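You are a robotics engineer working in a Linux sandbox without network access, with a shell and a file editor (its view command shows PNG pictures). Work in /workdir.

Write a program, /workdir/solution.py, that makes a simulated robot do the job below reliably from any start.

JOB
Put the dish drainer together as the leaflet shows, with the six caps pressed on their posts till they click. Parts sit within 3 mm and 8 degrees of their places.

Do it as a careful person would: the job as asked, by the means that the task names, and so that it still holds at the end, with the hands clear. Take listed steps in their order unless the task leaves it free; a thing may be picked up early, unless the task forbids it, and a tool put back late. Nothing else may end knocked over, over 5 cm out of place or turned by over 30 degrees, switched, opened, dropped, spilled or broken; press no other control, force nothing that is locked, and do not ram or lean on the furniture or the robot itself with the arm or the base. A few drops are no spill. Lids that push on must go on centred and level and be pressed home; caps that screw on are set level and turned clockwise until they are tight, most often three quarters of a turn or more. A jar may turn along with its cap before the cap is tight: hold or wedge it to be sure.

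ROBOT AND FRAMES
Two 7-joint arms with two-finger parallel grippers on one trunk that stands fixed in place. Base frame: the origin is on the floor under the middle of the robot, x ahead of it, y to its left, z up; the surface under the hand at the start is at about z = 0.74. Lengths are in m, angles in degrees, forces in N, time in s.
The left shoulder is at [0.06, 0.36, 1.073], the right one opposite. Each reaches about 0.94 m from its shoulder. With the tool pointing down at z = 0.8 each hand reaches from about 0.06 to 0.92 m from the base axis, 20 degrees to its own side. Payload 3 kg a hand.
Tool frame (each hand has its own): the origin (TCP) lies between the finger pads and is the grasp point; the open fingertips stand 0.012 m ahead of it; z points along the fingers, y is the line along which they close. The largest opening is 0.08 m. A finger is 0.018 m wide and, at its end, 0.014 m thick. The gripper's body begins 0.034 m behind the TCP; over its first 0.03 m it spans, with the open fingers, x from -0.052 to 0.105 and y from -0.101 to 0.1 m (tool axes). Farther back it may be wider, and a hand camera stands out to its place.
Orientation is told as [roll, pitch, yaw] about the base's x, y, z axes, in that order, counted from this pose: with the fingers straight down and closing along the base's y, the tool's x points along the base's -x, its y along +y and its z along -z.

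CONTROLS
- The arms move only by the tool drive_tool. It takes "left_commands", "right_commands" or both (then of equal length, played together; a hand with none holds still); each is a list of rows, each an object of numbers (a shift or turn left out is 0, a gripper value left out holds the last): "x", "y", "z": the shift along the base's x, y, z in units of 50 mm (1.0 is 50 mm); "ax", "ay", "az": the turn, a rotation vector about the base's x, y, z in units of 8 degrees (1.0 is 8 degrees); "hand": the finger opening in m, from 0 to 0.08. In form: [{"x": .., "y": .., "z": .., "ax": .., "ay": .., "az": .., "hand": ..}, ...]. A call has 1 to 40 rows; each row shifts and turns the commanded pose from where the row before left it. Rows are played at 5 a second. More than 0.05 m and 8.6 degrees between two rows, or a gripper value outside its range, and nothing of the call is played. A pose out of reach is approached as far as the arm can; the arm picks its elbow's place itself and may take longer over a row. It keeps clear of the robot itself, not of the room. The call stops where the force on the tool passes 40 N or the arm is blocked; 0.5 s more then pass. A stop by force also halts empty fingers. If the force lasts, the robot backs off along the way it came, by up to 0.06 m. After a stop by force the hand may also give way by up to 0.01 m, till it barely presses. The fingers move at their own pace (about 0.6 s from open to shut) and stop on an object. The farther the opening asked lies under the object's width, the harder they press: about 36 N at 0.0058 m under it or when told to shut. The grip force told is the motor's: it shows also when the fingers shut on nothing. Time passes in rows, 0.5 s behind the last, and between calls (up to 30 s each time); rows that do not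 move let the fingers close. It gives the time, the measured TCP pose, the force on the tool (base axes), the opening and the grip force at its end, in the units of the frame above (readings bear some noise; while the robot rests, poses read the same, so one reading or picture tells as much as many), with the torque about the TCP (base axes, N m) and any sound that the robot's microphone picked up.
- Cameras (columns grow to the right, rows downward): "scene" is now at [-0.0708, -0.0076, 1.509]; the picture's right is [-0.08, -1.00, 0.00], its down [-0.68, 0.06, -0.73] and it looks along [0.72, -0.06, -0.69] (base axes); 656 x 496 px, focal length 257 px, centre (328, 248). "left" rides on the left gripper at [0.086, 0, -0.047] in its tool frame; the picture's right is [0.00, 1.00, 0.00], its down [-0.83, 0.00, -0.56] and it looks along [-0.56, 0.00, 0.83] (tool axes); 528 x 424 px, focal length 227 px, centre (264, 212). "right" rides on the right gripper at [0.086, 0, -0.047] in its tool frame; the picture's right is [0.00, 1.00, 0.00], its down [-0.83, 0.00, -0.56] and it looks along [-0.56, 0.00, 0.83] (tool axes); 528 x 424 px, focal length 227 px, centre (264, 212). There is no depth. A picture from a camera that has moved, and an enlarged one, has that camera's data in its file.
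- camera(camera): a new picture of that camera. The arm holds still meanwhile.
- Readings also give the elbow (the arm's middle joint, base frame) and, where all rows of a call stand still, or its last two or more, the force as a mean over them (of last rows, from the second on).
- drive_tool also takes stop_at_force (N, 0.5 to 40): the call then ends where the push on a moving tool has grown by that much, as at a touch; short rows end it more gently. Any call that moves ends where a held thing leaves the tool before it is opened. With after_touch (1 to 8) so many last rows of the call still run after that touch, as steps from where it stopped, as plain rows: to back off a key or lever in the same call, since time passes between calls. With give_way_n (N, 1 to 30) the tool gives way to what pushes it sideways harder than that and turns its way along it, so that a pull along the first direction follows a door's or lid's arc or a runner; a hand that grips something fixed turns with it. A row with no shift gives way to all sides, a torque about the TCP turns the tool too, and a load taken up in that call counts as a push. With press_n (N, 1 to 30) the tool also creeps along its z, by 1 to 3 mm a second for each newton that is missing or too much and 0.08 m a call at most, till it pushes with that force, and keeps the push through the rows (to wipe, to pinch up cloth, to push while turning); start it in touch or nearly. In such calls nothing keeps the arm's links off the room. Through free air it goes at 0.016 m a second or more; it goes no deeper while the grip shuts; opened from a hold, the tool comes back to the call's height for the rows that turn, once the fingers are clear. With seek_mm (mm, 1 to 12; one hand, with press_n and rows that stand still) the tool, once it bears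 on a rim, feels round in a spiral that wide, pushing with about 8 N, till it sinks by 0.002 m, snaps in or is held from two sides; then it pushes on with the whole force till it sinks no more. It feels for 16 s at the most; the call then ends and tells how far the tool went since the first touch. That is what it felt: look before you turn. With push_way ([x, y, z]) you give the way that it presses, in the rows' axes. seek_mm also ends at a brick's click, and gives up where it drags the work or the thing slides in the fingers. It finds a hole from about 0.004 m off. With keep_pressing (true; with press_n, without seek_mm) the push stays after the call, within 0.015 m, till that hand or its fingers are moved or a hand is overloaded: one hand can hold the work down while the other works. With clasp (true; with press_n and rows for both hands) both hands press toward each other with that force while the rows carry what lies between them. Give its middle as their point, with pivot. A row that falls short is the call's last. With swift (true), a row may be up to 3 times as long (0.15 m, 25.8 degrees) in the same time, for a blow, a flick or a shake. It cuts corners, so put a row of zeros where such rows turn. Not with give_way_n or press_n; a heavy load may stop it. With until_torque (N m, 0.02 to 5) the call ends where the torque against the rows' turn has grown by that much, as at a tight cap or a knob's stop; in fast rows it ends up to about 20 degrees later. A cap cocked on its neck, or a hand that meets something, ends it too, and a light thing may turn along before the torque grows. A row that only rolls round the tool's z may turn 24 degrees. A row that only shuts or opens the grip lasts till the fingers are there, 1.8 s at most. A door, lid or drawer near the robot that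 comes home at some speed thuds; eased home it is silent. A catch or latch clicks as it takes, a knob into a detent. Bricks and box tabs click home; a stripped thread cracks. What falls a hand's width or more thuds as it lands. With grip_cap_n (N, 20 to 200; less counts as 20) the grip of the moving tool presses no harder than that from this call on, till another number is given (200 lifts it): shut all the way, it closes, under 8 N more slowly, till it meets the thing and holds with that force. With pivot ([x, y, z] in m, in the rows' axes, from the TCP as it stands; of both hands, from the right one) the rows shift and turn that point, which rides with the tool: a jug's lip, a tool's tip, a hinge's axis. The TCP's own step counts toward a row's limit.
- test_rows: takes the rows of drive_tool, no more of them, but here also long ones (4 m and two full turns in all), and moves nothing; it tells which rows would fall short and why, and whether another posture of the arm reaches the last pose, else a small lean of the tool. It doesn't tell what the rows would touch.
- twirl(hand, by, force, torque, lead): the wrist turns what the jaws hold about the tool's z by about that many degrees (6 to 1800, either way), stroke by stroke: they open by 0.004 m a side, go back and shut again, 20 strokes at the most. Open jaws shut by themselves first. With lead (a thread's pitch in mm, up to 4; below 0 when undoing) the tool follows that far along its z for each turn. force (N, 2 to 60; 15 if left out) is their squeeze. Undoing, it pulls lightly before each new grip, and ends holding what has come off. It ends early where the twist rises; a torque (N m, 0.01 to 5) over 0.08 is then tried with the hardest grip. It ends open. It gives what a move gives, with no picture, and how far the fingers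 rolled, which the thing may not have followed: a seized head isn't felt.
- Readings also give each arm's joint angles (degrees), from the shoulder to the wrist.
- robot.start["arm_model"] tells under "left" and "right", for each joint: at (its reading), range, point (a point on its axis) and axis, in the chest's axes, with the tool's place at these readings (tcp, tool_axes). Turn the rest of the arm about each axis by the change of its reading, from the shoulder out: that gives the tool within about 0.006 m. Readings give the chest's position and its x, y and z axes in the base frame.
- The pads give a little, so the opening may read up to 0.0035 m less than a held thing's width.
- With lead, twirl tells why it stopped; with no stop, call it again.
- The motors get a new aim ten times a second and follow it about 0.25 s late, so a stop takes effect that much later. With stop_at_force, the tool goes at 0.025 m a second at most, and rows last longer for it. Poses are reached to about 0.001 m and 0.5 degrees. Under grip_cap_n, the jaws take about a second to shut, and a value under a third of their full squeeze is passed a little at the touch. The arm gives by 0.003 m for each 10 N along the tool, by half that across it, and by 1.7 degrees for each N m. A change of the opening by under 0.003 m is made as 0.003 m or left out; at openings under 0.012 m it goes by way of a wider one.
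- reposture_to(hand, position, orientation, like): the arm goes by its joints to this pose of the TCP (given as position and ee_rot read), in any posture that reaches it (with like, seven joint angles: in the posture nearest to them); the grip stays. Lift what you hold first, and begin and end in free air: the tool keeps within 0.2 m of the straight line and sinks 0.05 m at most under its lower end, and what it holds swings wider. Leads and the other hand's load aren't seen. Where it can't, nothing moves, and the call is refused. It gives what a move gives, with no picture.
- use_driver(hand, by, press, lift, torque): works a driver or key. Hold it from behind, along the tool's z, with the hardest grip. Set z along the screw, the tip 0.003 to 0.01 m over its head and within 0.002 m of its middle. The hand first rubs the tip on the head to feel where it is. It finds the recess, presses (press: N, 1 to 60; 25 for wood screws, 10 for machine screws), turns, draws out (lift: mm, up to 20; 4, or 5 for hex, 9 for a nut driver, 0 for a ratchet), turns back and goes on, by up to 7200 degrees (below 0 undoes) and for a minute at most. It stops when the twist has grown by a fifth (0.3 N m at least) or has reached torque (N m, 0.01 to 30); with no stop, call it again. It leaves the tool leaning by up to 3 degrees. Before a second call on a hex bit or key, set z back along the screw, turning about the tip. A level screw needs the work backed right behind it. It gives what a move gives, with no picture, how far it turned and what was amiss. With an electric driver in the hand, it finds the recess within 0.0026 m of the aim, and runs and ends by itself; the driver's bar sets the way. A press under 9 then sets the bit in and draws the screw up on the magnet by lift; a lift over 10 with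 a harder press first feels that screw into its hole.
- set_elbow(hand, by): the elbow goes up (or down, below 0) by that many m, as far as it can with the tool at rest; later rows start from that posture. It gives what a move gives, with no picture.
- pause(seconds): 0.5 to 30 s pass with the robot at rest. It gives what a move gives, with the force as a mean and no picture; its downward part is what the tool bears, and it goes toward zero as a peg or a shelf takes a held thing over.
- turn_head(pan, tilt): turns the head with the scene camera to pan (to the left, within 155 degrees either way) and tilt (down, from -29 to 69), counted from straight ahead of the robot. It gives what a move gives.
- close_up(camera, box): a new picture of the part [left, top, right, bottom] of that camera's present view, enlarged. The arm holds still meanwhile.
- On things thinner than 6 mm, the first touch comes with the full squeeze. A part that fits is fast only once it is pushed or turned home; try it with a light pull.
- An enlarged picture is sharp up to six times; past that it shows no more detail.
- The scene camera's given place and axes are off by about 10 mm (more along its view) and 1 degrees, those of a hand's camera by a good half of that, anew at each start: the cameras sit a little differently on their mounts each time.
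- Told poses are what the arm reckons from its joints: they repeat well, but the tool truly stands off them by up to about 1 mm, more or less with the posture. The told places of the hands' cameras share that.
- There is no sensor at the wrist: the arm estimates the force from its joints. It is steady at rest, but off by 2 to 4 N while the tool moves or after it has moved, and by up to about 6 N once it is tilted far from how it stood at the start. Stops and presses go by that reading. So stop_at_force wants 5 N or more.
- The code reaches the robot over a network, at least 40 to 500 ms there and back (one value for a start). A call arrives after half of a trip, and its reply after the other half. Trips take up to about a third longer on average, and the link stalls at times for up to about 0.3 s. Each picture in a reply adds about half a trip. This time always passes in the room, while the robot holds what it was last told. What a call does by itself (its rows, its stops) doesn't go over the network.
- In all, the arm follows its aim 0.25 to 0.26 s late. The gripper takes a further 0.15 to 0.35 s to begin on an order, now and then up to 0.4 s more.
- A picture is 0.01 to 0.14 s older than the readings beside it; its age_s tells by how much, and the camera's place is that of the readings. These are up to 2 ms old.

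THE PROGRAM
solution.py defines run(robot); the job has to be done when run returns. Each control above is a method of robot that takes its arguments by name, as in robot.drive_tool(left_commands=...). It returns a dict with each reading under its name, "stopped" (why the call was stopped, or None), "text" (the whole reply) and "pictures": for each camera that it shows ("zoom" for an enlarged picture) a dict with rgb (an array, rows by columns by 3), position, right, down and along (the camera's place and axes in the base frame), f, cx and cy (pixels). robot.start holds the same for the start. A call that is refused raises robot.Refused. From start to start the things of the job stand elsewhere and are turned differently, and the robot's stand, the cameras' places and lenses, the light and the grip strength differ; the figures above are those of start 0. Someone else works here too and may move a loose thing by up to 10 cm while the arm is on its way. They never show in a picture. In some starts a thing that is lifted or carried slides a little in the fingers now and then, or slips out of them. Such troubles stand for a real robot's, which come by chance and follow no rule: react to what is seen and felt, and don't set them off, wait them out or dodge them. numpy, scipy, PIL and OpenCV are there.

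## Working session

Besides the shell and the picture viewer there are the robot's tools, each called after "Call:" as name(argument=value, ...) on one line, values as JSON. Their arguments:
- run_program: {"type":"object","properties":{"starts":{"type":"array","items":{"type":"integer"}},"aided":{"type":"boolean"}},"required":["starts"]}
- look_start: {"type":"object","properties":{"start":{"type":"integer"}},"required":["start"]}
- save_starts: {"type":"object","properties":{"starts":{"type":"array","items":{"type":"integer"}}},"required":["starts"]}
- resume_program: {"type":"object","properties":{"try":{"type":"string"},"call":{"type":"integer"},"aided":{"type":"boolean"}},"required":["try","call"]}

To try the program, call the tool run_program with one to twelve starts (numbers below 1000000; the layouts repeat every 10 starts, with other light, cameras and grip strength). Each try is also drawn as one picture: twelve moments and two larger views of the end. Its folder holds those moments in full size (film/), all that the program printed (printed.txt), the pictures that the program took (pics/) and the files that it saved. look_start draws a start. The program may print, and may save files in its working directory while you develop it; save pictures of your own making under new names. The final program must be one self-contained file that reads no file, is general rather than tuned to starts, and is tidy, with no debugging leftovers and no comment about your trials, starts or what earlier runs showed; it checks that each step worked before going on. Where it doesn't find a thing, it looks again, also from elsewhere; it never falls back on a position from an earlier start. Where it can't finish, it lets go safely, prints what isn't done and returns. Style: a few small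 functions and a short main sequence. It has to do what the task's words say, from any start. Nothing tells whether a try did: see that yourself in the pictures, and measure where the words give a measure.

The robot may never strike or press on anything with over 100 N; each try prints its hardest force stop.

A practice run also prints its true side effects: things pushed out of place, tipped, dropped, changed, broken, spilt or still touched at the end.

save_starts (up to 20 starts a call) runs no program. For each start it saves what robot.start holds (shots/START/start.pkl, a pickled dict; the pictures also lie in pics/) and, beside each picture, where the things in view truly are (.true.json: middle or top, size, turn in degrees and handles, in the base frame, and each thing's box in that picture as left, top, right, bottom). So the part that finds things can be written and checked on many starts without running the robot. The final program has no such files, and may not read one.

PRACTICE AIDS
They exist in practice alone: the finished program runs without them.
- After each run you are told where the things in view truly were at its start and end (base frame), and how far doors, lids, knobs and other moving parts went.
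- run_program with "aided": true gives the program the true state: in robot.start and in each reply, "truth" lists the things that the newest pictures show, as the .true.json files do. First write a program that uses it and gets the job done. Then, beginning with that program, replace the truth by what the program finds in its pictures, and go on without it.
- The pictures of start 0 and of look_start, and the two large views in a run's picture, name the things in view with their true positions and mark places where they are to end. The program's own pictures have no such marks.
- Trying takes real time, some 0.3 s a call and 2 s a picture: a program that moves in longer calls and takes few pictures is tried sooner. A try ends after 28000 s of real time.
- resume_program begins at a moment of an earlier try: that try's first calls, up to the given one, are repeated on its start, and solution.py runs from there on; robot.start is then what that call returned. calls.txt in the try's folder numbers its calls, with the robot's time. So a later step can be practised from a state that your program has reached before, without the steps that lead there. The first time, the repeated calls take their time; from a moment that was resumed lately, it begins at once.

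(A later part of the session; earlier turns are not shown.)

```bash
cd /workdir && ls && wc -l src/* solution.py && ls runs | tail -30
```

```text
__pycache__
dev
pics
runs
shots
solution.py
src
src_022
src_026
src_027
src_028
src_029
start0
   428 src/a_shapes.py
   191 src/b_vision.py
   160 src/c_arm.py
   224 src/d_find.py
   428 src/e_plan.py
    84 src/f_survey.py
   396 src/g_handle.py
    87 src/z_run.py
  1974 solution.py
  3972 total
027_start66
027_start67
027_start68
027_start69
027_start70
027_start73
028_start74
028_start75
028_start76
028_start77
028_start78
028_start79
028_start80
028_start81
028_start82
028_start83
028_start84
028_start85
029_start100
029_start101
029_start102
029_start103
029_start104
029_start105
029_start106
029_start107
029_start108
029_start109
029_start110
029_start111
```

```bash
cd /workdir && cat src/d_find.py src/f_survey.py src/z_run.py
```

```text
# ---------------------------------------------------------------- finding parts

@dataclass(eq=False)
class Part:
    kind: Kind
    pose: np.ndarray
    place: np.ndarray = None    # its pose in the pan's frame, once it is put in
    held: bool = False
    stray: bool = False         # it has left its first place and may lie in any way
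    checked: bool = False       # it has just been looked at from all sides
    missing: bool = False       # it has to be looked for
    snapped: bool = False
    rested: int = 0             # how often it has been set down for a new grip
    failures: int = 0           # how often taking it or putting it in has gone wrong

    @property
    def shape(self):
        return self.kind.shape if self.stray else above(self.kind.shape, self.kind.hidden)

    @property
    def freedom(self):
        return (5, 5, 2, 1, 1, 5) if self.stray else self.kind.freedom

    @property
    def may_rest(self):
        """Whether it may be set down on the way; one from a stand would not stay upright."""
        return self.rested < 4 and (self.stray or self.kind.hidden < 0)

    @property
    def middle(self):
        return apply(self.pose, (0, 0, self.kind.height / 2))

    @property
    def body(self):
        return body_at(self.kind, self.pose)

    def spans(self, point):
        """Whether a point lies over this tray."""
        return (abs(apply(inv(self.pose), point)[:2]) < self.kind.body[:, :2].max(0)).all()


def body_at(kind, pose):
    return np.c_[apply(pose, kind.body[:, :3]), kind.body[:, 3]]


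def gap(body, other):
    """The least gap between two sets of spheres."""
    apart, nearest = cKDTree(other[:, :3]).query(body[:, :3], k=[1, 2, 3, 4][:len(other)])
    return (apart - other[nearest, 3] - body[:, 3:]).min()


def outline_of(part):
    return part.kind.outline or part.shape


def snap(views, shape, pose, freedom):
    """Like `fit`, for a pose that may be so far off that wrong edges lie nearer."""
    poses = [pose @ frame(yaw=yaw) for yaw in ((0, -0.7, 0.7) if freedom[5] else (0,))]
    other = search(views, shape, poses, grid(0.004, 0.001), 0.001)[0][1]
    near, far = (fit(views, shape, start, freedom, reach=0.002) for start in (pose, other))
    return far if far[1] > near[1] + 0.04 else near


def settle(views, part, pose):
    """A rough pose made exact, and how well the pictures bear it out, from 0 to 1."""
    pose = fit(views, outline_of(part), pose, part.freedom, reach=1.2 * part.kind.margin)[0]
    return snap(views, part.shape, pose, part.freedom)


def near_guess(views, part, half=0.012):
    """Like `settle`, for a part that may be some millimetres and degrees off its pose."""
    poses = [part.pose @ frame(yaw=yaw) for yaw in ((0, -3, 3) if part.kind.period else (0,))]
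    return settle(views, part, search(views, outline_of(part), poses, grid(half, 0.0015), part.kind.margin)[0][1])


def likeness(views, part, pose, edges):
    """How sure it is, by edges and colour together, that the part is at this pose."""
    colour = scores(views, outline_of(part), pose, np.zeros((1, 3)), part.kind.margin)[0, 0]
    return np.sqrt(edges * max(colour, 0) / 0.8)


def gone(views, part):
    """Whether the pictures show most of a part's place, but not its colour there."""
    kind = part.kind
    core = apply(part.pose, thinned(kind.body[kind.body[:, 2] > kind.hidden, :3], 30))
    match, seen = np.sum([view.colour_at(core, kind.colour) for view in views], axis=(0, 2))
    return seen > 0.5 * len(core) and match < 0.25 * seen


def guesses(views, part, spots, attitude):
    """Rough poses with their scores: the best in each small tile that has the right colour."""
    kind = part.kind
    core = apply(attitude, thinned(kind.body[kind.body[:, 2] > kind.hidden, :3], 12) * (0.97, 0.97, 1))
    match, seen = np.sum([view.colour_at(spots[:, None] + core, kind.colour) for view in views], axis=(0, 3))
    spots = spots[match > 0.5 * np.maximum(seen, 0.5 * len(core))]
    tiles, found = np.round(spots / (8 * kind.margin)), []
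    for tile in np.unique(tiles, axis=0):
        inside = spots[(tiles == tile).all(1)]
        found += search(views, outline_of(part), [frame(*inside[0]) @ attitude], inside - inside[0], kind.margin)
    return found


def all_yaws(kind):
    return range(0, kind.period or 1, 4 if kind.body[:, :2].max() > 0.1 else 8)


def find(views, kind, centre, half, yaws, count=1, others=()):
    """Up to `count` upright parts of a kind within `half` of a point, apart from the others given."""
    model, spots = Part(kind, None), grid(half, 1.2 * kind.margin) + (*centre[:2], 0)
    rough = [guess for yaw in yaws for guess in guesses(views, model, spots, frame(z=kind.foot, yaw=yaw))]
    tried, fitted = [], []
    for score, pose in sorted(rough, key=lambda guess: -guess[0]):
        if score > 0.2 and len(tried) < 3 * count + 3 and all(distance(pose, other) > 5 * kind.margin for other in tried):
            tried.append(pose)
            pose, edges = settle(views, model, pose)
            fitted.append((pose, likeness(views, model, pose, edges)))
    found = []
    for pose, sure in sorted(fitted, key=lambda entry: -entry[1]):
        if sure > 0.35 and all(gap(body_at(kind, pose), other.body) > -0.002 for other in [*found, *others]):
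            found.append(Part(kind, pose))
    return found[:count]


def clouds(views, colour, centre, half):
    """The largest clumps of points over the table that have this colour from all sides."""
    flat = grid(half, 0.003) + (*centre[:2], 0)
    points = np.array([flat + (0, 0, z) for z in TABLE + np.arange(0.003, 0.15, 0.003)])
    match, seen = np.array([view.colour_at(points, colour) for view in views]).transpose(1, 0, 2, 3)
    count = seen.sum(0)
    filled = (count > 1) & ((np.log(np.maximum(match, 0.1)) * seen).sum(0) > -0.3 * count * (count - 1.5))
    filled = filled.reshape(len(points), round(len(flat) ** 0.5), -1)
    labels = ndimage.label(ndimage.binary_dilation(filled, iterations=3))[0][filled]
    points = points[filled.reshape(count.shape)]
    return [points[labels == label] for label in np.argsort(-np.bincount(labels))[:4] if (labels == label).sum() > 10]


def aligned(model, cloud, turn):
    """The pose that lays model points onto a cloud of points, from a first turn."""
    pose, trees, ours, theirs = np.eye(4), (cKDTree(model), cKDTree(cloud)), model, cloud
    for _ in range(12):
        pose[:3, :3], pose[:3, 3] = turn, theirs.mean(0) - turn @ ours.mean(0)
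        ours = np.vstack([model, model[trees[0].query(apply(inv(pose), cloud))[1]]])
        theirs = np.vstack([cloud[trees[1].query(apply(pose, model))[1]], cloud])
        left, _, right = np.linalg.svd((theirs - theirs.mean(0)).T @ (ours - ours.mean(0)) + 1e-6 * turn)
        turn = left @ np.diag([1, 1, np.linalg.det(left @ right)]) @ right
    return pose


def tumbled(views, part, half):
    """Rough poses for a part that may lie in any way within `half` of its last."""
    kind, rough, distinct = part.kind, [], []
    shifts = 0.003 * np.array(list(product((-1, 0, 1), repeat=3)))
    for cloud in clouds(views, kind.colour, part.middle, half):
        poses = [aligned(thinned(kind.body[:, :3], 60), thinned(cloud, 200), turn)
                 for turn in Rotation.random(80, random_state=0).as_matrix()]
        rough += search(views, kind.shape, poses, shifts, 0.002)
    for _, pose in sorted(rough, key=lambda guess: -guess[0]):
        if all(distance(pose, other) > 0.006 or angle(pose[:3, 2], other[:3, 2]) > 20 for other in distinct):
            distinct.append(pose)
    return distinct[:10]


def rolled(kind, pose):
    """A long part turned about its length, so that it lies on its foot or on a side."""
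    length = pose[:3, 1]
    level = frame(*apply(pose, (0, 0, kind.height / 2)), heading(pose), 0, 90 - angle(length, UP))
    return [level @ frame(pitch=pitch) @ frame(z=-kind.height / 2) for pitch in (0, 90, -90)]


def find_stray(views, part, half):
    """The likeliest pose of a part that may lie in any way within `half` of its last, and how sure it is."""
    kind, found = part.kind, []
    poses = [part.pose, *tumbled(views, part, half)]
    if kind in RAILS:
        poses = [other for pose in poses[:4] for other in rolled(kind, pose)]
    poses += [other.pose for other in find(views, kind, part.middle, half, all_yaws(kind), 2)]
    for pose in poses:
        pose, edges = fit(views, kind.shape, fit(views, kind.shape, pose, (5, 5, 5, 15, 15, 15), reach=0.006)[0], (5,) * 6)
        favour = 1.0 if tilt(pose) > 25 else 1.25 if kind in (*RAILS, HOLDER) else 1.05
        found.append((pose, favour * likeness(views, part, pose, edges)))
    return max(found, key=lambda entry: entry[1])


def balance(arm, views, point):
    """Sets a camera's colour gains so that the grey mat round a point looks the same in any light."""
    spots = grid(0.08, 0.005) + (*point[:2], TABLE + 0.005)
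    rgb = np.vstack([view.rgb[row, column][seen] for view in views for row, column, seen in [view.cells(view.pixels(spots))]])
    arm.gain = 74 / np.median(rgb[rgb.max(1) < 1.3 * rgb.min(1) + 1], axis=0)


def adjust(arm, parts, sightings):
    """Moves the camera's mount and the parts until all edges seen agree."""
    damping = np.concatenate([prior((5, 5, 5, 1, 1, 1))] + [prior(part.freedom) for part in parts])
    for reach in np.geomspace(0.02, 0.0006, 8):
        matrix, pull = np.diag(damping), np.zeros(len(damping))
        for view, number, local, planes, sure in sightings:
            points = apply(parts[number].pose, local)
            miss, pixel = misses(view, points, planes)
            lever = np.zeros((len(points), len(parts) + 1, 6))
            lever[:, 0] = -leverage(view, points, planes, view.camera)
            lever[:, number + 1] = leverage(view, points, planes, parts[number].pose)
            lever = lever.reshape(len(points), -1)
            weighted = lever.T * weights(miss, pixel, sure, reach)
            matrix, pull = matrix + weighted @ lever, pull + weighted @ miss
        steps = -np.linalg.solve(matrix, pull).reshape(-1, 6)
        arm.mount = arm.mount @ twist(steps[0])
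        for part, step in zip(parts, steps[1:]):
            part.pose = part.pose @ twist(step)


def calibrate(arm, views, parts):
    """Finds how the camera sits on the hand from views of the same parts from several sides."""
    for half in (0.015, 0.003):
        sightings = []
        for view, (number, part) in product(views, enumerate(parts)):
            pose, sure = near_guess([view], part, half)
            if sure > 0.5:
                points, planes, each = view.trace(view.edges_of(part.shape, pose), 0.0008)
                sightings.append((view, number, apply(inv(pose), points), planes, each))
        adjust(arm, parts, sightings)
    if np.mean([support(views, part.shape, part.pose) for part in parts]) < 0.4:
        raise Trouble(f"the {arm.name} camera's pictures do not agree")


# ---------------------------------------------------------------- the first look round

SLIGHT = np.arange(-9, 10, 3)


def usual_yaws(kind):
    if not kind.period:
        return [0]
    return range(0, 180, 10) if kind is HOLDER else SLIGHT + 90 * (kind is HOOP)


def collect(bench, views, wanted, centre, half, yaws=usual_yaws):
    """Adds what is still missing of the wanted {kind: number}; true if nothing is missing then."""
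    for kind, count in wanted.items():
        missing = count - len(bench.all(kind))
        if missing > 0:
            others = bench.all(MAT) if kind is MAT else bench.others(None)
            bench.parts += find(views, kind, centre, half, yaws(kind), missing, others)
    return all(len(bench.all(kind)) >= count for kind, count in wanted.items())


def survey(bench, arm, views, wanted, centre, half):
    """Finds the wanted parts; where these views don't show them all, it looks from elsewhere."""
    if collect(bench, views, wanted, centre, half):
        return
    for x, y, yaw in ((-0.05, 0.1, -30), (-0.05, -0.1, 30), (0.05, 0, 0)):
        views = tour(bench, arm, np.r_[centre[:2], TABLE] + (x, y, 0), 0.33, [(yaw, 0)])
        if collect(bench, views, wanted, centre, half) or collect(bench, views, wanted, centre, half + 0.1, all_yaws):
            return
    raise Trouble("not found: " + ", ".join(k.name for k, count in wanted.items() if len(bench.all(k)) < count))


def table_edge(bench, arm, views, guess):
    """A point on the edge of the table that is near a guess, whose x points inward."""
    points, way = along([(0, -0.12, 0), (0, 0.12, 0)], 0.008)
    rows = edge_rows(points, way, X, 1, 0, WOOD)
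    shifts = np.outer(np.arange(-0.08, 0.08, 0.002), guess[:3, 0])
    for angles in ((0, 25), (20 * arm.side, 0), (-20 * arm.side, 10)):
        views = views or tour(bench, arm, guess[:3, 3], 0.26, [angles])
        score, pose = search(views, lambda eye: rows, [guess @ frame(yaw=yaw) for yaw in SLIGHT], shifts, 0.004)[0]
        if score > 0.25:
            return pose[:3, 3]
        views = []
    raise Trouble("the table's edge is not found")


def survey_side(bench, arm, landmarks, wanted):
    """Calibrates one hand's camera on the landmarks of its side, then finds the other parts there."""
    guess = np.array([0.72, 0.33 * arm.side, TABLE])
    views = tour(bench, arm, guess, 0.36, [(0, 0)])
    survey(bench, arm, views, landmarks, guess, 0.28)
    parts = sorted(bench.all(*landmarks), key=lambda part: part.pose[0, 3])[:3]
    middle = np.mean([part.middle for part in parts], axis=0)
    if arm is bench.right:
        arm.wall = table_edge(bench, arm, views, frame(middle[0] + 0.1, middle[1] - 0.2, TABLE, 90))[1] - 0.016
    angles = [(-90, 35), (-90, 0), (-45, 0), (0, 20), (0, -15), (45, 0), (80, 20)]
    views = tour(bench, arm, middle, 0.22, [(yaw * arm.side, pitch) for yaw, pitch in angles])
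    balance(arm, views, middle)
    calibrate(arm, views, parts)
    bench.parts = [part for part in bench.parts if part.kind not in landmarks or part in parts]
    centre = (middle[0] + 0.08, middle[1] + 0.04 * (arm is bench.right), TABLE)
    views = views[3:4] + tour(bench, arm, centre, 0.33, [(-25, 0), (20, 0)])
    survey(bench, arm, views, landmarks | wanted, centre, 0.26)


def keep_out(bench, middle):
    """Spheres for the stands that the parts wait in, and for the leaflet behind the pan."""
    feet = np.vstack([part.body[part.kind.body[:, 2] < part.kind.hidden - 0.001] for part in bench.parts])
    leaflet = [balls(middle + [(0.26, -0.2, z), (0.26, 0.2, z)], 0.04) for z in np.arange(0.03, 0.3, 0.05)]
    return np.vstack([np.c_[feet[:, :3], np.minimum(feet[:, 3] + 0.002, 0.007)], *leaflet])


def survey_all(bench):
    """Finds every part and the table's front edge."""
    for arm in bench.arms:
        arm.drive(arm.home)
    survey_side(bench, bench.right, {HOOP: 6}, {CAP: 6, MAT: 1})
    survey_side(bench, bench.left, {PLATE_RAIL: 2, CUP_RAIL: 1}, {PEG: 3, HOLDER: 1, DIVIDER: 1, MAT: 2})
    middle = np.mean([mat.middle for mat in bench.all(MAT)], axis=0)
    survey(bench, bench.left, tour(bench, bench.left, middle, 0.26, [(-40, 0), (0, 0)]), {PAN: 1}, middle, 0.15)
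    bench.fixed = keep_out(bench, middle)
    bench.front = table_edge(bench, bench.left, [], frame(middle[0] - 0.2, middle[1], TABLE))[0]


# ---------------------------------------------------------------- the job

def places():
    """All places, in the leaflet's order."""
    rails = [Place(kind, frame(x, RAIL_Y, SHOULDER), PAN.shape, ()) for kind, x in zip((PLATE_RAIL, PLATE_RAIL, CUP_RAIL), RAIL_X)]
    rear, middle, front = (moved(place.kind.shape, place.pose) for place in rails)
    return [*rails,
            *(Place(CAP, frame(x, y, RAIL_TOP), pin(x, y, RAIL_TOP)) for x, y in POSTS),
            *(Place(HOOP, frame(RAIL_X[0] / 2, RAIL_Y + y, RAIL_TOP - 0.012), joined(rear, middle)) for y in HOOP_Y),
            *(Place(PEG, frame(RAIL_X[2], RAIL_Y + y, RAIL_TOP - 0.012), front) for y in PEG_Y),
            Place(HOLDER, frame(*SOCKET, PAN_FLOOR), PAN.shape),
            Place(DIVIDER, frame(*SOCKET, PAN_FLOOR + 0.003), moved(HOLDER.shape, frame(*SOCKET, PAN_FLOOR)), (HOLDER,))]


def secure(bench, part, place):
    """Finishes a part that has been seen to sit in its place."""
    if part.kind is CAP and not part.snapped:
        press_home(bench, part)
    part.pose, part.place, part.stray = place.goal(bench).pose, place.pose, False
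    bench.pan.checked = False
    for arm in bench.arms:
        arm.refused.clear()


def mount(bench, place):
    """Brings a part to this place, getting over troubles on the way; false if that can't be done now."""
    while place.steps > 0:
        try:
            find_missing(bench)
            sitting = [part for part in bench.loose(place.kind) if seated(part, place.goal(bench).pose)]
            if bench.busy:
                deliver(bench, bench.busy, place)
            elif sitting:
                secure(bench, sitting[0], place)
                return True
            elif not bench.mounted() and bench.pan.pose[0, 3] > bench.front + 0.125:
                pull_pan(bench)
            elif place.steps < 6 or not fetch(bench, place):
                break
        except Trouble as trouble:
            log('TROUBLE', trouble, 'call', _calls[0])
            recover(bench, trouble)
        place.steps -= 1
    return False


def assemble(bench, todo):
    """Fills the places in their order; one that can't be filled now is tried again after the next."""
    while todo:
        checkpoint(bench, todo)
        ready = (place for place in todo if not any(other.kind in place.after for other in todo))
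        done = next((place for place in ready if mount(bench, place)), None)
        if done is None:
            return
        todo.remove(done)


def clear_hands(bench):
    """Sets down what is still held and takes both hands away from the drainer."""
    for arm in bench.arms:
        try:
            if arm.load:
                set_down(bench, arm)
        except Trouble:
            arm.drive(at_height(arm.aim, TABLE), stop_at_force=6)
            release(arm)
    for arm in bench.arms:
        try:
            travel(bench, arm, arm.home)
        except Trouble as trouble:
            print(f"Hands not clear: {trouble}.")


def run(robot):
    bench, todo = Bench(robot), places()
    try:
        if not restore(bench, todo):
            survey_all(bench)
        assemble(bench, todo)
    except (Trouble, Stuck, robot.Refused) as trouble:
        print(f"Stopped: {trouble}.")
    clear_hands(bench)
    undone = [f"{place.kind.name} not put in" for place in todo]
    undone += ["cap has not clicked" for part in bench.mounted() if part.kind is CAP and not part.snapped]
    print("Not done: " + ", ".join(undone) + "." if undone else "The dish drainer is put together.")
```

```bash
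cd /workdir && cat src/g_handle.py
```

```text
# ---------------------------------------------------------------- keeping track

def in_sight(bench, part, shape, others=None):
    """A shape in a part's frame, without what the other parts near it hide."""
    spheres = [body_at(other.kind, inv(part.pose) @ other.pose) + (0, 0, 0, 0.003 * other.held)
               for other in others or bench.others(part) if distance(other.pose, part.pose) < 0.22]
    return unhidden(shape, np.vstack([np.zeros((0, 4)), *spheres]))


def screened(bench, part, view):
    """Whether other parts hide much of a part from a view."""
    seen, whole = (len(view.edges_of(shape, part.pose)) for shape in (in_sight(bench, part, part.shape), part.shape))
    return seen < 0.7 * whole


def drainer(bench):
    """The edges of the pan and of the rails on it, in the pan's frame."""
    pan = bench.pan
    rails = [rail for rail in bench.mounted() if rail.kind in RAILS]
    return joined(in_sight(bench, pan, joined(PAN.shape, PAN.outline)),
                  *(moved(in_sight(bench, rail, rail.shape), inv(pan.pose) @ rail.pose) for rail in rails))


def follow_pan(bench, views):
    """Measures the drainer again; it lies loose on the table."""
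    pan = bench.pan
    pose, sure = snap(views, drainer(bench), pan.pose, (2, 2, 0.3, 0, 0, 0.5))
    log('  pan', views[0].id, desc(inv(pan.pose) @ pose), round(sure, 2))
    if sure > 0.17:
        bench.shift(pan, pose)
    elif not pan.checked:
        raise Trouble("the pan is not where it was", pan)


def follow_trays(bench, views, point):
    """Notes it if the mat or the pan under a point has been shoved."""
    for tray in bench.all(MAT, PAN):
        if tray.spans(point):
            model = tray if tray.kind is MAT else Part(replace(PAN, shape=drainer(bench)), tray.pose)
            pose, sure = near_guess(views, model, 0.018)
            log('  tray', tray.kind.name, desc(inv(tray.pose) @ pose), round(sure, 2), round(support(views, model.shape, tray.pose), 2))
            if sure > max(0.25, support(views, model.shape, tray.pose) + 0.12):
                bench.shift(tray, pose)


def follow(bench, part, views):
    """Measures a loose part again, and what stands close to it."""
    pose, sure = near_guess(views, part)
    log('  follow', [v.id for v in views], desc(inv(part.pose) @ pose), round(sure, 2))
    if sure > (0.2 if part.checked else 0.7 if part.kind in RAILS else 0.45):
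        part.pose = pose
    elif not (part.checked and screened(bench, part, views[0])):
        raise Trouble(f"the {part.kind.name} is not where it was", part)
    for other in bench.others(part):
        if other.place is None and not other.checked and distance(other.pose, views[0].tool) < 0.18 and gone(views, other):
            raise Trouble(f"the {other.kind.name} is not where it was", other)
    for other in bench.loose(MAT, HOOP, CAP, PEG):
        if other is not part and gap(other.body, part.body) < 0.06:
            pose, sure = fit(views, other.shape, other.pose, np.minimum(other.freedom, (2, 2, 0.3, 0.5, 0.5, 0.5)))
            other.pose = pose if sure > 0.5 else other.pose


def look_round(bench, part, reach, around=None):
    """Pictures of where a part was from several sides, without the known parts of its colour."""
    nearer = bench.arms[int(part.middle[1] < 0)]
    arm = bench.arms[nearer is bench.left] if nearer.load else nearer
    angles = [(-45, 0), (0, 25), (45, 0), (-90, 10), (90, 10), (0, 0), (-25, -15), (25, -15), (0, -30)]
    views = tour(bench, arm, part.middle, reach, angles, around, 4)
    for view, other in product(views, bench.others(part)):
        if other.kind.colour == part.kind.colour and not other.held:
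            view.cover(other.body + (0, 0, 0, 0.002))
    return views


def relocate_pan(bench):
    """Looks for the drainer round where it was last seen."""
    pan, model = bench.pan, replace(PAN, shape=drainer(bench))
    turned = [pan.pose @ frame(yaw=yaw) for yaw in range(-30, 31, 5)]
    for reach in (0.3, 0.24, 0.36):
        views = look_round(bench, pan, reach)
        rough = search(views, model.shape, turned, grid(0.12, 0.005), 0.004)[:3]
        pose, sure = max((near_guess(views, Part(model, pose)) for _, pose in rough), key=lambda entry: entry[1])
        log('  relocate pan', desc(inv(pan.pose) @ pose), round(sure, 2))
        if sure > 0.3:
            return bench.shift(pan, pose)
    raise Stuck("the pan is not to be found")


def relocate(bench, part):
    """Looks for a part round where it was last seen, then farther off; one that isn't found is given up."""
    part.stray, last = True, part.pose
    for half in (0.14, 0.14, 0.3):
        part.pose = last
        views = look_round(bench, part, 0.15 + 0.8 * half)
        follow_trays(bench, views, part.middle)
        part.pose, sure = find_stray(views, part, half)
        log('  relocate', part.kind.name, [v.id for v in views], desc(last), desc(part.pose), round(sure, 2))
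        if sure > 0.25:
            views = look_round(bench, part, 0.2, part.body)
            part.pose, sure = find_stray(views, part, 0.02 + part.kind.size / 2)
            log('  closer', [v.id for v in views], desc(part.pose), round(sure, 2))
            if sure > (0.25 if distance(part.pose, last) < 0.005 else 0.4):
                return
    bench.parts.remove(part)


def find_missing(bench):
    for part in sorted(bench.parts, key=lambda part: part.kind is not PAN):
        if part.missing:
            relocate_pan(bench) if part.kind is PAN else relocate(bench, part)
            part.missing, part.checked = False, True


# ---------------------------------------------------------------- handling one part

@dataclass(eq=False)
class Place:
    kind: Kind
    pose: np.ndarray    # in the pan's frame
    seat: object        # the edges, in the pan's frame, that tell best where it is
    after: tuple = RAILS
    steps: int = 30     # so many more steps may be spent on it

    def goal(self, bench):
        return Goal(bench.pan.pose @ self.pose, self.kind.drop)


def touch_down(arm, tool, force=10):
    """Moves gently to a tool pose; true if it gets there or nearly so."""
    return arm.drive(tool, stop_at_force=force) or distance(arm.pose, tool) < 0.003


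def pick(bench, move):
    arm, grip, part, name = move.take.arm, move.grip, move.part, move.part.kind.name
    part.pose = part.pose @ move.take.turn
    arm.opening = grip.opening
    travel(bench, arm, raised(entry(part.pose @ grip.start, grip), 0.05))
    views = [arm.look()]
    follow(bench, part, views)
    tool = part.pose @ grip.start
    if grip.fallen:
        tool = raised(tool, fingertips(move.take.tool, grip.opening) - fingertips(tool, grip.opening))
    if crowding_to_take(arm, part, grip, tool, bench.obstacles(part)) > move.take.cost + 10:
        raise Trouble(f"the {name} is too tight to take this way")
    if not (arm.drive(entry(tool, grip) if grip.inside else raised(tool, 0.022)) and touch_down(arm, tool)):
        arm.refused.append(tool)
        raise Trouble(f"the fingers met something at the {name}", part)
    views.append(arm.look(part.body))
    part.pose = fit(views, part.shape, part.pose, part.freedom, reach=0.002)[0]
    offset, sure = inv(arm.pose) @ part.pose @ grip.pose, support(views[1:], part.shape, part.pose)
    log('  grasp', views[-1].id, desc(offset), round(sure, 2))
    if sure < 0.15 and not part.checked:
        raise Trouble(f"the {name} is not between the fingers", part)
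    arm.fingers(0.0)
    pitch = Rotation.from_matrix(offset[:3, :3]).as_rotvec()[1]
    arm.load, arm.grip, arm.source, arm.jams, part.held, part.checked = part, grip, arm.aim, 0, True, False
    arm.hold = twist([offset[0, 3], 0, offset[2, 3], 0, pitch, 0]) @ inv(grip.pose)
    log('  width', arm.width)
    if not arm.holding():
        arm.refused.append(tool)
        raise Trouble(f"the fingers missed the {name}")
    if not arm.drive(raised(arm.aim, max(part.kind.hidden, 0) + 0.008), pace=0.006):
        raise Trouble(f"the {name} did not come up")


def measure_hold(arm, views):
    """Measures how the part sits in the fingers; it may have slid or turned between the pads."""
    shape, known = arm.load.kind.shape, arm.pose @ arm.hold
    give, swivel = 3 if arm.grip.fallen else 1, 5 if arm.load.kind is DIVIDER else 1
    tight, sure = fit(views, shape, known, (0.3, 1, 0.02, 1, 0.5, swivel), arm.pose)
    turned = [arm.pose @ frame(pitch=pitch) @ arm.hold for pitch in range(-15, 16, 3)]
    slid = search(views, shape, turned, grid(0.012, 0.0015) @ arm.pose[:3, [0, 2, 1]].T, 0.0015)[0][1]
    loose, also = max((fit(views, shape, start, (2, 1, 2, give, 2, max(give, swivel)), arm.pose) for start in (known, slid)),
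                      key=lambda entry: entry[1])
    log('  hold', desc(inv(arm.pose) @ tight @ inv(arm.hold)), round(sure, 2), 'loose',
        desc(inv(arm.pose) @ loose @ inv(tight) @ arm.pose), round(also, 2))
    arm.load.pose = loose if also > sure + 0.08 else tight
    arm.hold = inv(arm.pose) @ arm.load.pose


def sight(bench, arm, place):
    """Measures the place and the part in the fingers together; gives the place's pose."""
    part, pan = arm.load, bench.pan
    views = [arm.look()]
    part.pose = arm.pose @ arm.hold
    follow_pan(bench, views)
    goal, low = pan.pose @ place.pose, part.kind.body[part.kind.body[:, 2] < 0.02, :3]
    views.append(arm.look(np.vstack([apply(pose, low) for pose in (goal, part.pose)])))
    measure_hold(arm, views)
    seat = fit(views, in_sight(bench, pan, place.seat, [part]), pan.pose, (0.5, 0.5, 0.02, 0, 0, 0.1), goal, 0.0015)[0]
    log('  seat', [v.id for v in views], desc(inv(goal) @ seat @ place.pose))
    return seat @ place.pose


def lower(arm, tool, lead):
    """Lowers the hand to a tool pose as long as the part yields; tells how far short it ends."""
    for _ in range(3):
        before = arm.pose[2, 3] - tool[2, 3]
        arrived = arm.drive(at_height(arm.aim, tool[2, 3] - 0.001), pace=0.002 if lead < 0.03 else 0.004, stop_at_force=10)
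        short = arm.pose[2, 3] - tool[2, 3]
        log('  short', round(short * 1e3, 1), (arm.pose[:2, 3] - tool[:2, 3]) * 1e3, force(arm))
        if arrived or short < 0.002 or short > min(before, lead) - 0.001:
            break
    return short


def insert(bench, arm, place, way):
    """Brings the held part over its place and lowers it in, feeling round for the hole."""
    part, lead, grip = arm.load, place.kind.lead, arm.grip
    travel(bench, arm, raised(way.tool, lead + 0.008 - way.drop))
    for shift in [(0, 0, 0), (0, 0, 0), *0.0013 * circle(6)]:
        if not arm.holding():
            raise Trouble(f"the {part.kind.name} has slipped out")
        tool = sight(bench, arm, place) @ frame(*shift) @ way.turn @ inv(arm.hold)
        log('  correct', desc(inv(raised(tool, lead + 0.008)) @ arm.aim))
        end = raised(tool, way.drop)
        if effort(arm, end) + crowding(arm, end, [grip.loose], bench.obstacles(part), backed(end, grip)) > way.cost + 25:
            raise Trouble(f"the {part.kind.name} has slid in the fingers")
        arm.drive(raised(tool, lead + 0.004))
        if lower(arm, end, lead - way.drop) < np.clip(lead - way.drop - 0.004, 0.002, 0.016):
            return
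        arm.drive(raised(tool, lead + 0.008), pace=0.006)
    arm.jams += 1
    raise Trouble(f"the {part.kind.name} does not go in")


def press(arm, depth):
    """Pushes down step by step until something snaps."""
    for _ in range(round(depth / 0.002)):
        if arm.snapped or not arm.drive(raised(arm.aim, -0.002)):
            break
        log('   press', round(arm.pose[2, 3] * 1e3, 1), force(arm))


def release(arm):
    """Lets the part go and lifts the hand clear of it; where it ends up has still to be seen."""
    part, grip = arm.load, arm.grip
    arm.drive(at_height(arm.aim, arm.pose[2, 3]))
    arm.fingers(grip.loose)
    part.pose, part.held, part.missing, arm.load = arm.pose @ arm.hold, False, True, None
    back = backed(arm.aim, grip)
    arm.drive(back, at_height(back, max(part.body[:, 2].max() + 0.035, back[2, 3] + 0.03)), pace=0.012)


def inspect(bench, arm, part, place):
    """Measures a part that has been let go in its place."""
    views = [arm.look()]
    part.pose = place.goal(bench).pose
    follow_pan(bench, views)
    views.append(arm.look(part.body))
    goal, shape, lean = place.goal(bench).pose, in_sight(bench, part, above(part.kind.shape, part.kind.hidden)), part.kind not in RAILS
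    low = fit(views, shape, goal, (0.5, 0.5, 0.5, lean, lean, 0.5), reach=0.002)
    high = search(views, shape, [goal], np.outer(np.arange(0.002, part.kind.lead + 0.002, 0.001), UP), 0.001)[0][1]
    high = fit(views, shape, high, (0.5, 0.5, 2, 2, 2, 1), reach=0.002)
    part.pose, sure = high if high[1] > low[1] + 0.08 else low
    log('  inspect', [v.id for v in views], desc(inv(goal) @ low[0]), round(low[1], 2), desc(inv(goal) @ high[0]), round(high[1], 2))
    part.missing = sure < (0.35 if part.kind in RAILS else 0.45) or not seated(part, goal)


def seated(part, goal):
    offset = inv(goal) @ part.pose
    x, y, z = apply(offset, (0, 0, part.kind.height / 2)) - (0, 0, part.kind.height / 2)
    turned = part.kind.period and abs(offset[1, 1]) < np.cos(np.radians(6))
    return np.hypot(x, y) < 0.003 and -0.004 < z < 0.0025 and tilt(offset) < 8 and not turned


def way_on(bench, arm, goal, may_insert):
    """The best way to let the held part go: at its goal, if that is allowed, or on a free spot."""
    part, direct = arm.load, [goal] * may_insert
    best = partial(way_to_put, arm, part.kind, arm.grip, inv(arm.hold), bench.obstacles(part))
    if arm.grip.rough:
        return best(dumps_for(bench, part))
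    return best(direct, 20) or best(direct + rests_for(bench, part, goal))


def set_down(bench, arm, way=None):
    """Sets the held part down in this way or, if there is none, where it came from."""
    tool = way.tool if way else arm.source
    travel(bench, arm, raised(tool, 0.025))
    touch_down(arm, tool, 7)
    if way is None:
        arm.refused.append(tool)
    arm.load.rested += 1
    release(arm)


def deliver(bench, arm, place):
    """Puts the held part into its place or, if this grip is not good for that, down for a new one."""
    part, direct = arm.load, place.goal(bench)
    way = way_on(bench, arm, direct, part.kind is place.kind and arm.jams < 2 and place.steps > 3)
    if way: log('  way', round(way.cost, 1), way.goal.cost, round(way.drop, 3), tdesc(way.tool))
    if way is None or way.goal is not direct:
        return set_down(bench, arm, way)
    arm.snapped = False
    insert(bench, arm, place, way)
    if part.kind is CAP:
        press(arm, 0.014)
        part.snapped = arm.snapped
    release(arm)
    inspect(bench, arm, part, place)


def press_home(bench, cap):
    """Presses a cap that sits on its post but has not snapped, with the shut fingertips."""
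    touches = [Grip(hand(0, 0, CAP.height + tip_depth(pitch), 0, pitch), 0.0, 0.001) for pitch in (0, -15, 15, -30, 30)]
    ways = [way_to_take(arm, cap, touch, bench.obstacles(cap)) for arm, touch in product(bench.arms, touches)]
    way = min(filter(None, ways), key=lambda way: way.cost, default=None)
    if way:
        arm = way.arm
        arm.opening, arm.snapped = 0.0, False
        travel(bench, arm, raised(way.tool, 0.02))
        arm.drive(raised(way.tool, -0.002), pace=0.002, stop_at_force=8)
        press(arm, 0.014)
        cap.snapped = arm.snapped
        arm.drive(raised(way.tool, 0.04))


def slide(bench, part, shift, way):
    """Slides a part along under a fingertip."""
    arm, touch = way.arm, inv(part.pose) @ way.tool
    log('slide', part.kind.name, desc(part.pose), shift * 1e3, arm.name, tdesc(way.tool), way.opening, round(way.cost, 1), 'call', _calls[0])
    arm.opening = way.opening
    travel(bench, arm, raised(way.tool, 0.04))
    follow(bench, part, [arm.look()])
    tool = frame(*(part.pose @ touch - way.tool)[:3, 3]) @ way.tool
    arm.drive(raised(tool, 0.005))
    arm.drive(raised(tool, -0.002), pace=0.002)
    arm.drive(raised(frame(*shift) @ tool, -0.002), pace=0.006, press_n=8, push_way=[0, 0, -1])
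    arm.drive(raised(arm.aim, 0.06))
    part.pose, part.checked = frame(*shift) @ part.pose, False
    follow(bench, part, [arm.look()])


def fetch(bench, place):
    """Takes up a part for this place or slides one to where it can be taken; false if none can be got at.

    A part that lies on the drainer comes first, one that has often given trouble last.
    """
    goal, ranks = place.goal(bench), ([], [], [])
    for part in sorted(bench.loose(place.kind), key=lambda part: part.middle[0]):
        if part.failures < 9:
            ranks[2 if part.failures > 3 else 1 - bench.pan.spans(part.middle)].append(part)
    for parts in ranks:
        move = move_on(bench, parts, goal)
        if move is None or (place.kind in RAILS and move.cost > 20):
            free_standing = (part for part in parts if part.stray or part.kind.hidden < 0)
            for way in filter(None, (way_to_slide(bench, part, goal, move.cost - 5 if move else 99) for part in free_standing)):
                slide(bench, *way)
                return True
        move = move or move_out(bench, parts)
        if move:
            log('ROUGH' * move.grip.rough, place.kind.name, move.take.arm.name, 'call', _calls[0], 'cost', round(move.cost, 1), move.put.goal.cost, tdesc(move.take.tool), move.grip.opening, move.grip.slide, 'put', tdesc(move.put.tool))
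            pick(bench, move)
            return True
    log('NO WAY', place.kind.name)
    return False


def pull_pan(bench):
    """Draws the pan to the table's front, where both arms reach all of it."""
    arm, pan = bench.left, bench.pan
    hook = hand(-0.091, 0.005, 0.011 + tip_depth(-15), 0, -15)
    inside = frame(0.008) @ hook
    arm.opening = 0.05
    travel(bench, arm, raised(pan.pose @ inside, 0.05))
    follow_pan(bench, [arm.look()])
    if not (arm.drive(raised(pan.pose @ inside, 0.015)) and touch_down(arm, pan.pose @ inside)):
        raise Trouble("the fingers met something in the pan", pan)
    pan.pose = frame(bench.front + 0.10, *pan.pose[1:3, 3], heading(pan.pose))
    arm.drive(pan.pose @ hook, pace=0.008)
    arm.drive(arm.aim @ inv(hook) @ inside, raised(arm.aim @ inv(hook) @ inside, 0.06), pace=0.015)
    pose, sure = near_guess(tour(bench, arm, pan.middle, 0.24, [(-30, 10)]), pan)
    log('pulled', desc(inv(pan.pose) @ pose), sure)
    if sure < 0.5:
        raise Trouble("the pan has not come along", pan)
    pan.pose = pose


def recover(bench, trouble):
    """Gets the hands clear after a trouble and notes what may have moved."""
    bench.patience -= 1
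    if trouble.part:
        trouble.part.missing = True
        trouble.part.failures += 1
    for arm in bench.arms:
        if arm.load and not arm.holding():
            part, arm.load = arm.load, None
            part.pose, part.held, part.missing, part.failures = arm.pose @ arm.hold, False, True, part.failures + 1
            part.pose = raised(part.pose, bench.floor(part.middle) + 0.015 - part.middle[2])
            arm.fingers(min(arm.width + 0.012, 0.08))
        if arm.aim[2, 3] < TABLE + 0.17:
            arm.drive(at_height(arm.aim, TABLE + 0.17), pace=0.015)
    if bench.patience < 0:
        raise Stuck(f"too much has gone wrong; last, {trouble}")
```

```bash
cd /workdir && cat dev/key.sh; grep -n "relocate peg \[174" runs/029_start106/log.txt; n=$(grep -n "relocate peg \[174" runs/029_start106/log.txt | cut -d: -f1); sed -n "$((n-28)),$((n+12))p" runs/029_start106/log.txt | cut -c1-230
```

```text
#!/bin/bash
# key.sh RUN [from] [n]: condensed trouble log
grep -E "EMULATED|TROUBLE|NO WAY|closer|relocate pan|STOP|Traceback|Error|call [0-9]+ cost .* put \[.{25,40} -?[4-9][0-9]\.[0-9 ]* +-?[0-9.]+ *\]$|cost [0-9.]+ [1-9]" runs/$1*/log.txt | grep -v "changed by as much" | sed -E 's/([0-9])\.[0-9]*([] ])/\1\2/g; s/ +/ /g; s/\[ /[/g; s/ \]/]/g; s/did not get where it was sent/stopped/; s/stopped in row.*hand\): //;s/EMULATED //;s/TROUBLE the/T/' | grep -v "^T .* arm stopped" | uniq | tail -n +${2:-1} | head -${3:-40} | cut -c1-105
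336:  relocate peg [174, 175, 176, 177] [571.59 -37.98 780.89   0.48   0.93   0.19] [573.93 -37.88 782.08   1.54  -0.82   0.19] 0.0
 hoop right call 474 cost 11.3 0.0 [ 903.3  -403.59  835.34   13.88    0.71  -87.8 ] 0.024 0.0 put [681.6  -51.62 869.54  14.    -0.     0.88]
  follow [162] [ 1.76 -6.14  0.62 -0.06 -1.8  -1.02] 0.52
  grasp 163 [ 0.    0.97 -3.03  0.21  1.1   0.62] 0.62
  width 0.0055
  way 7.6 0.0 0.0 [681.65 -50.89 866.6   14.    -1.07   0.61]
  pan 164 [ 0.17 -1.73 -0.07 -0.    0.   -0.01] 0.51
  hold [ 0.04 -0.52 -0.   -0.63  0.03 -1.1 ] 0.63 loose [ 1.21  0.18 -1.84 -0.14 -0.75 -0.15] 0.71
  seat [164, 165] [ 0.16  0.18 -0.   -0.   -0.    0.1 ]
  correct [ 0.54  1.73  0.3  -0.65 -0.08 -0.84]
  short -1.6 [0.09 0.15]  [-0.9, 0.6, 2.4]
  pan 166 [-0.16  0.02 -0.08 -0.   -0.    0.05] 0.49
  inspect [166, 167] [-0.3   0.04 -0.45 -0.24 -0.08  0.35] 0.69 [-0.01  0.06 -1.2  -0.26 -0.39  0.37] 0.71
 peg left call 494 cost 0.2 0.0 [794.27 315.25 844.    -0.25   0.11 -30.  ] 0.03 0.0 put [570.49 -43.6  878.89   0.    -0.   -44.08]
  follow [168] [ 1.43 -0.36 -0.07 -0.03 -0.11 -0.  ] 0.77
  grasp 169 [-1.   -0.19 -0.11 -0.16 -0.1  -0.29] 0.63
  width 0.0142
  way 0.1 0.0 0.0 [569.77 -42.9  878.78   0.     0.1  -44.08]
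  pan 170 [ 0.47  0.01 -0.01 -0.   -0.   -0.18] 0.18
  hold [-0.03 -0.1  -0.   -0.09  0.08  0.  ] 0.57 loose [ 0.24  0.01 -0.16  0.02 -0.09  0.  ] 0.56
  seat [170, 171] [ 0.01 -0.03 -0.    0.    0.   -0.02]
  correct [ 0.58 -0.67 -0.27 -0.03  0.04 -0.22]
   call 506 t 1028.8 STOP stopped in row 9 (left hand): the force on the tool changed by as much as was asked; the commanded pose now lies on the row's line, as far along as th
  short 6.6 [-0.21  0.06]  [-0.1, 0.2, 0.7]
   call 507 t 1030.5 STOP stopped in row 4 (left hand): the force on the tool changed by as much as was asked; the commanded pose now lies on the row's line, as far along as th
  short 6.6 [-0.11 -0.04]  [0.0, -0.1, 0.8]
  pan 172 [ 0.87  4.68 -0.14  0.    0.   -0.55] 0.24
  inspect [172, 173] [ 0.17 -0.01  0.15  0.48  0.93  0.  ] 0.18 [-0.08 -0.16  8.66  0.46 -0.06 -0.  ] 0.25
  tray pan [ 0.38 -0.01 -2.63 -0.   -0.    1.07] 0.49 0.31
  relocate peg [174, 175, 176, 177] [571.59 -37.98 780.89   0.48   0.93   0.19] [573.93 -37.88 782.08   1.54  -0.82   0.19] 0.0
  tray pan [ 0.6  -2.   -1.78  0.   -0.    0.04] 0.46 0.44
  relocate peg [178, 179, 180, 181] [571.59 -37.98 780.89   0.48   0.93   0.19] [715.25 -42.11 757.95  35.73  67.78 128.55] 0.17
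  tray pan [ 0.21 -0.28 -0.76  0.   -0.   -0.09] 0.54 0.53
  relocate peg [182, 183, 184, 185] [571.59 -37.98 780.89   0.48   0.93   0.19] [791.69 224.16 745.06  -1.21  -0.05   0.04] 0.43
  closer [186, 187, 188, 189] [792.23 218.94 745.71  -5.9   -0.12   0.41] 0.0
 peg left call 548 cost 0.3 0.0 [795.07 215.71 843.8   -0.55   0.21 -45.  ] 0.03 0.0 put [572.33 -39.32 876.11   0.    -0.   -43.74]
  follow [190] [ 0.08 -0.89  0.12  0.3   0.28  0.  ] 0.77
  grasp 191 [-0.67 -0.11  0.23 -0.19 -0.05 -0.22] 0.75
  width 0.0139
  way 0.0 0.0 0.0 [571.84 -38.86 876.35   0.     0.05 -43.74]
  pan 192 [ 0.29  1.08 -0.13  0.   -0.   -1.21] 0.3
  hold [ 0.05 -0.17  0.   -0.2  -0.03  0.  ] 0.64 loose [ 0.43 -0.03 -0.14 -0.01 -0.2  -0.  ] 0.65
```

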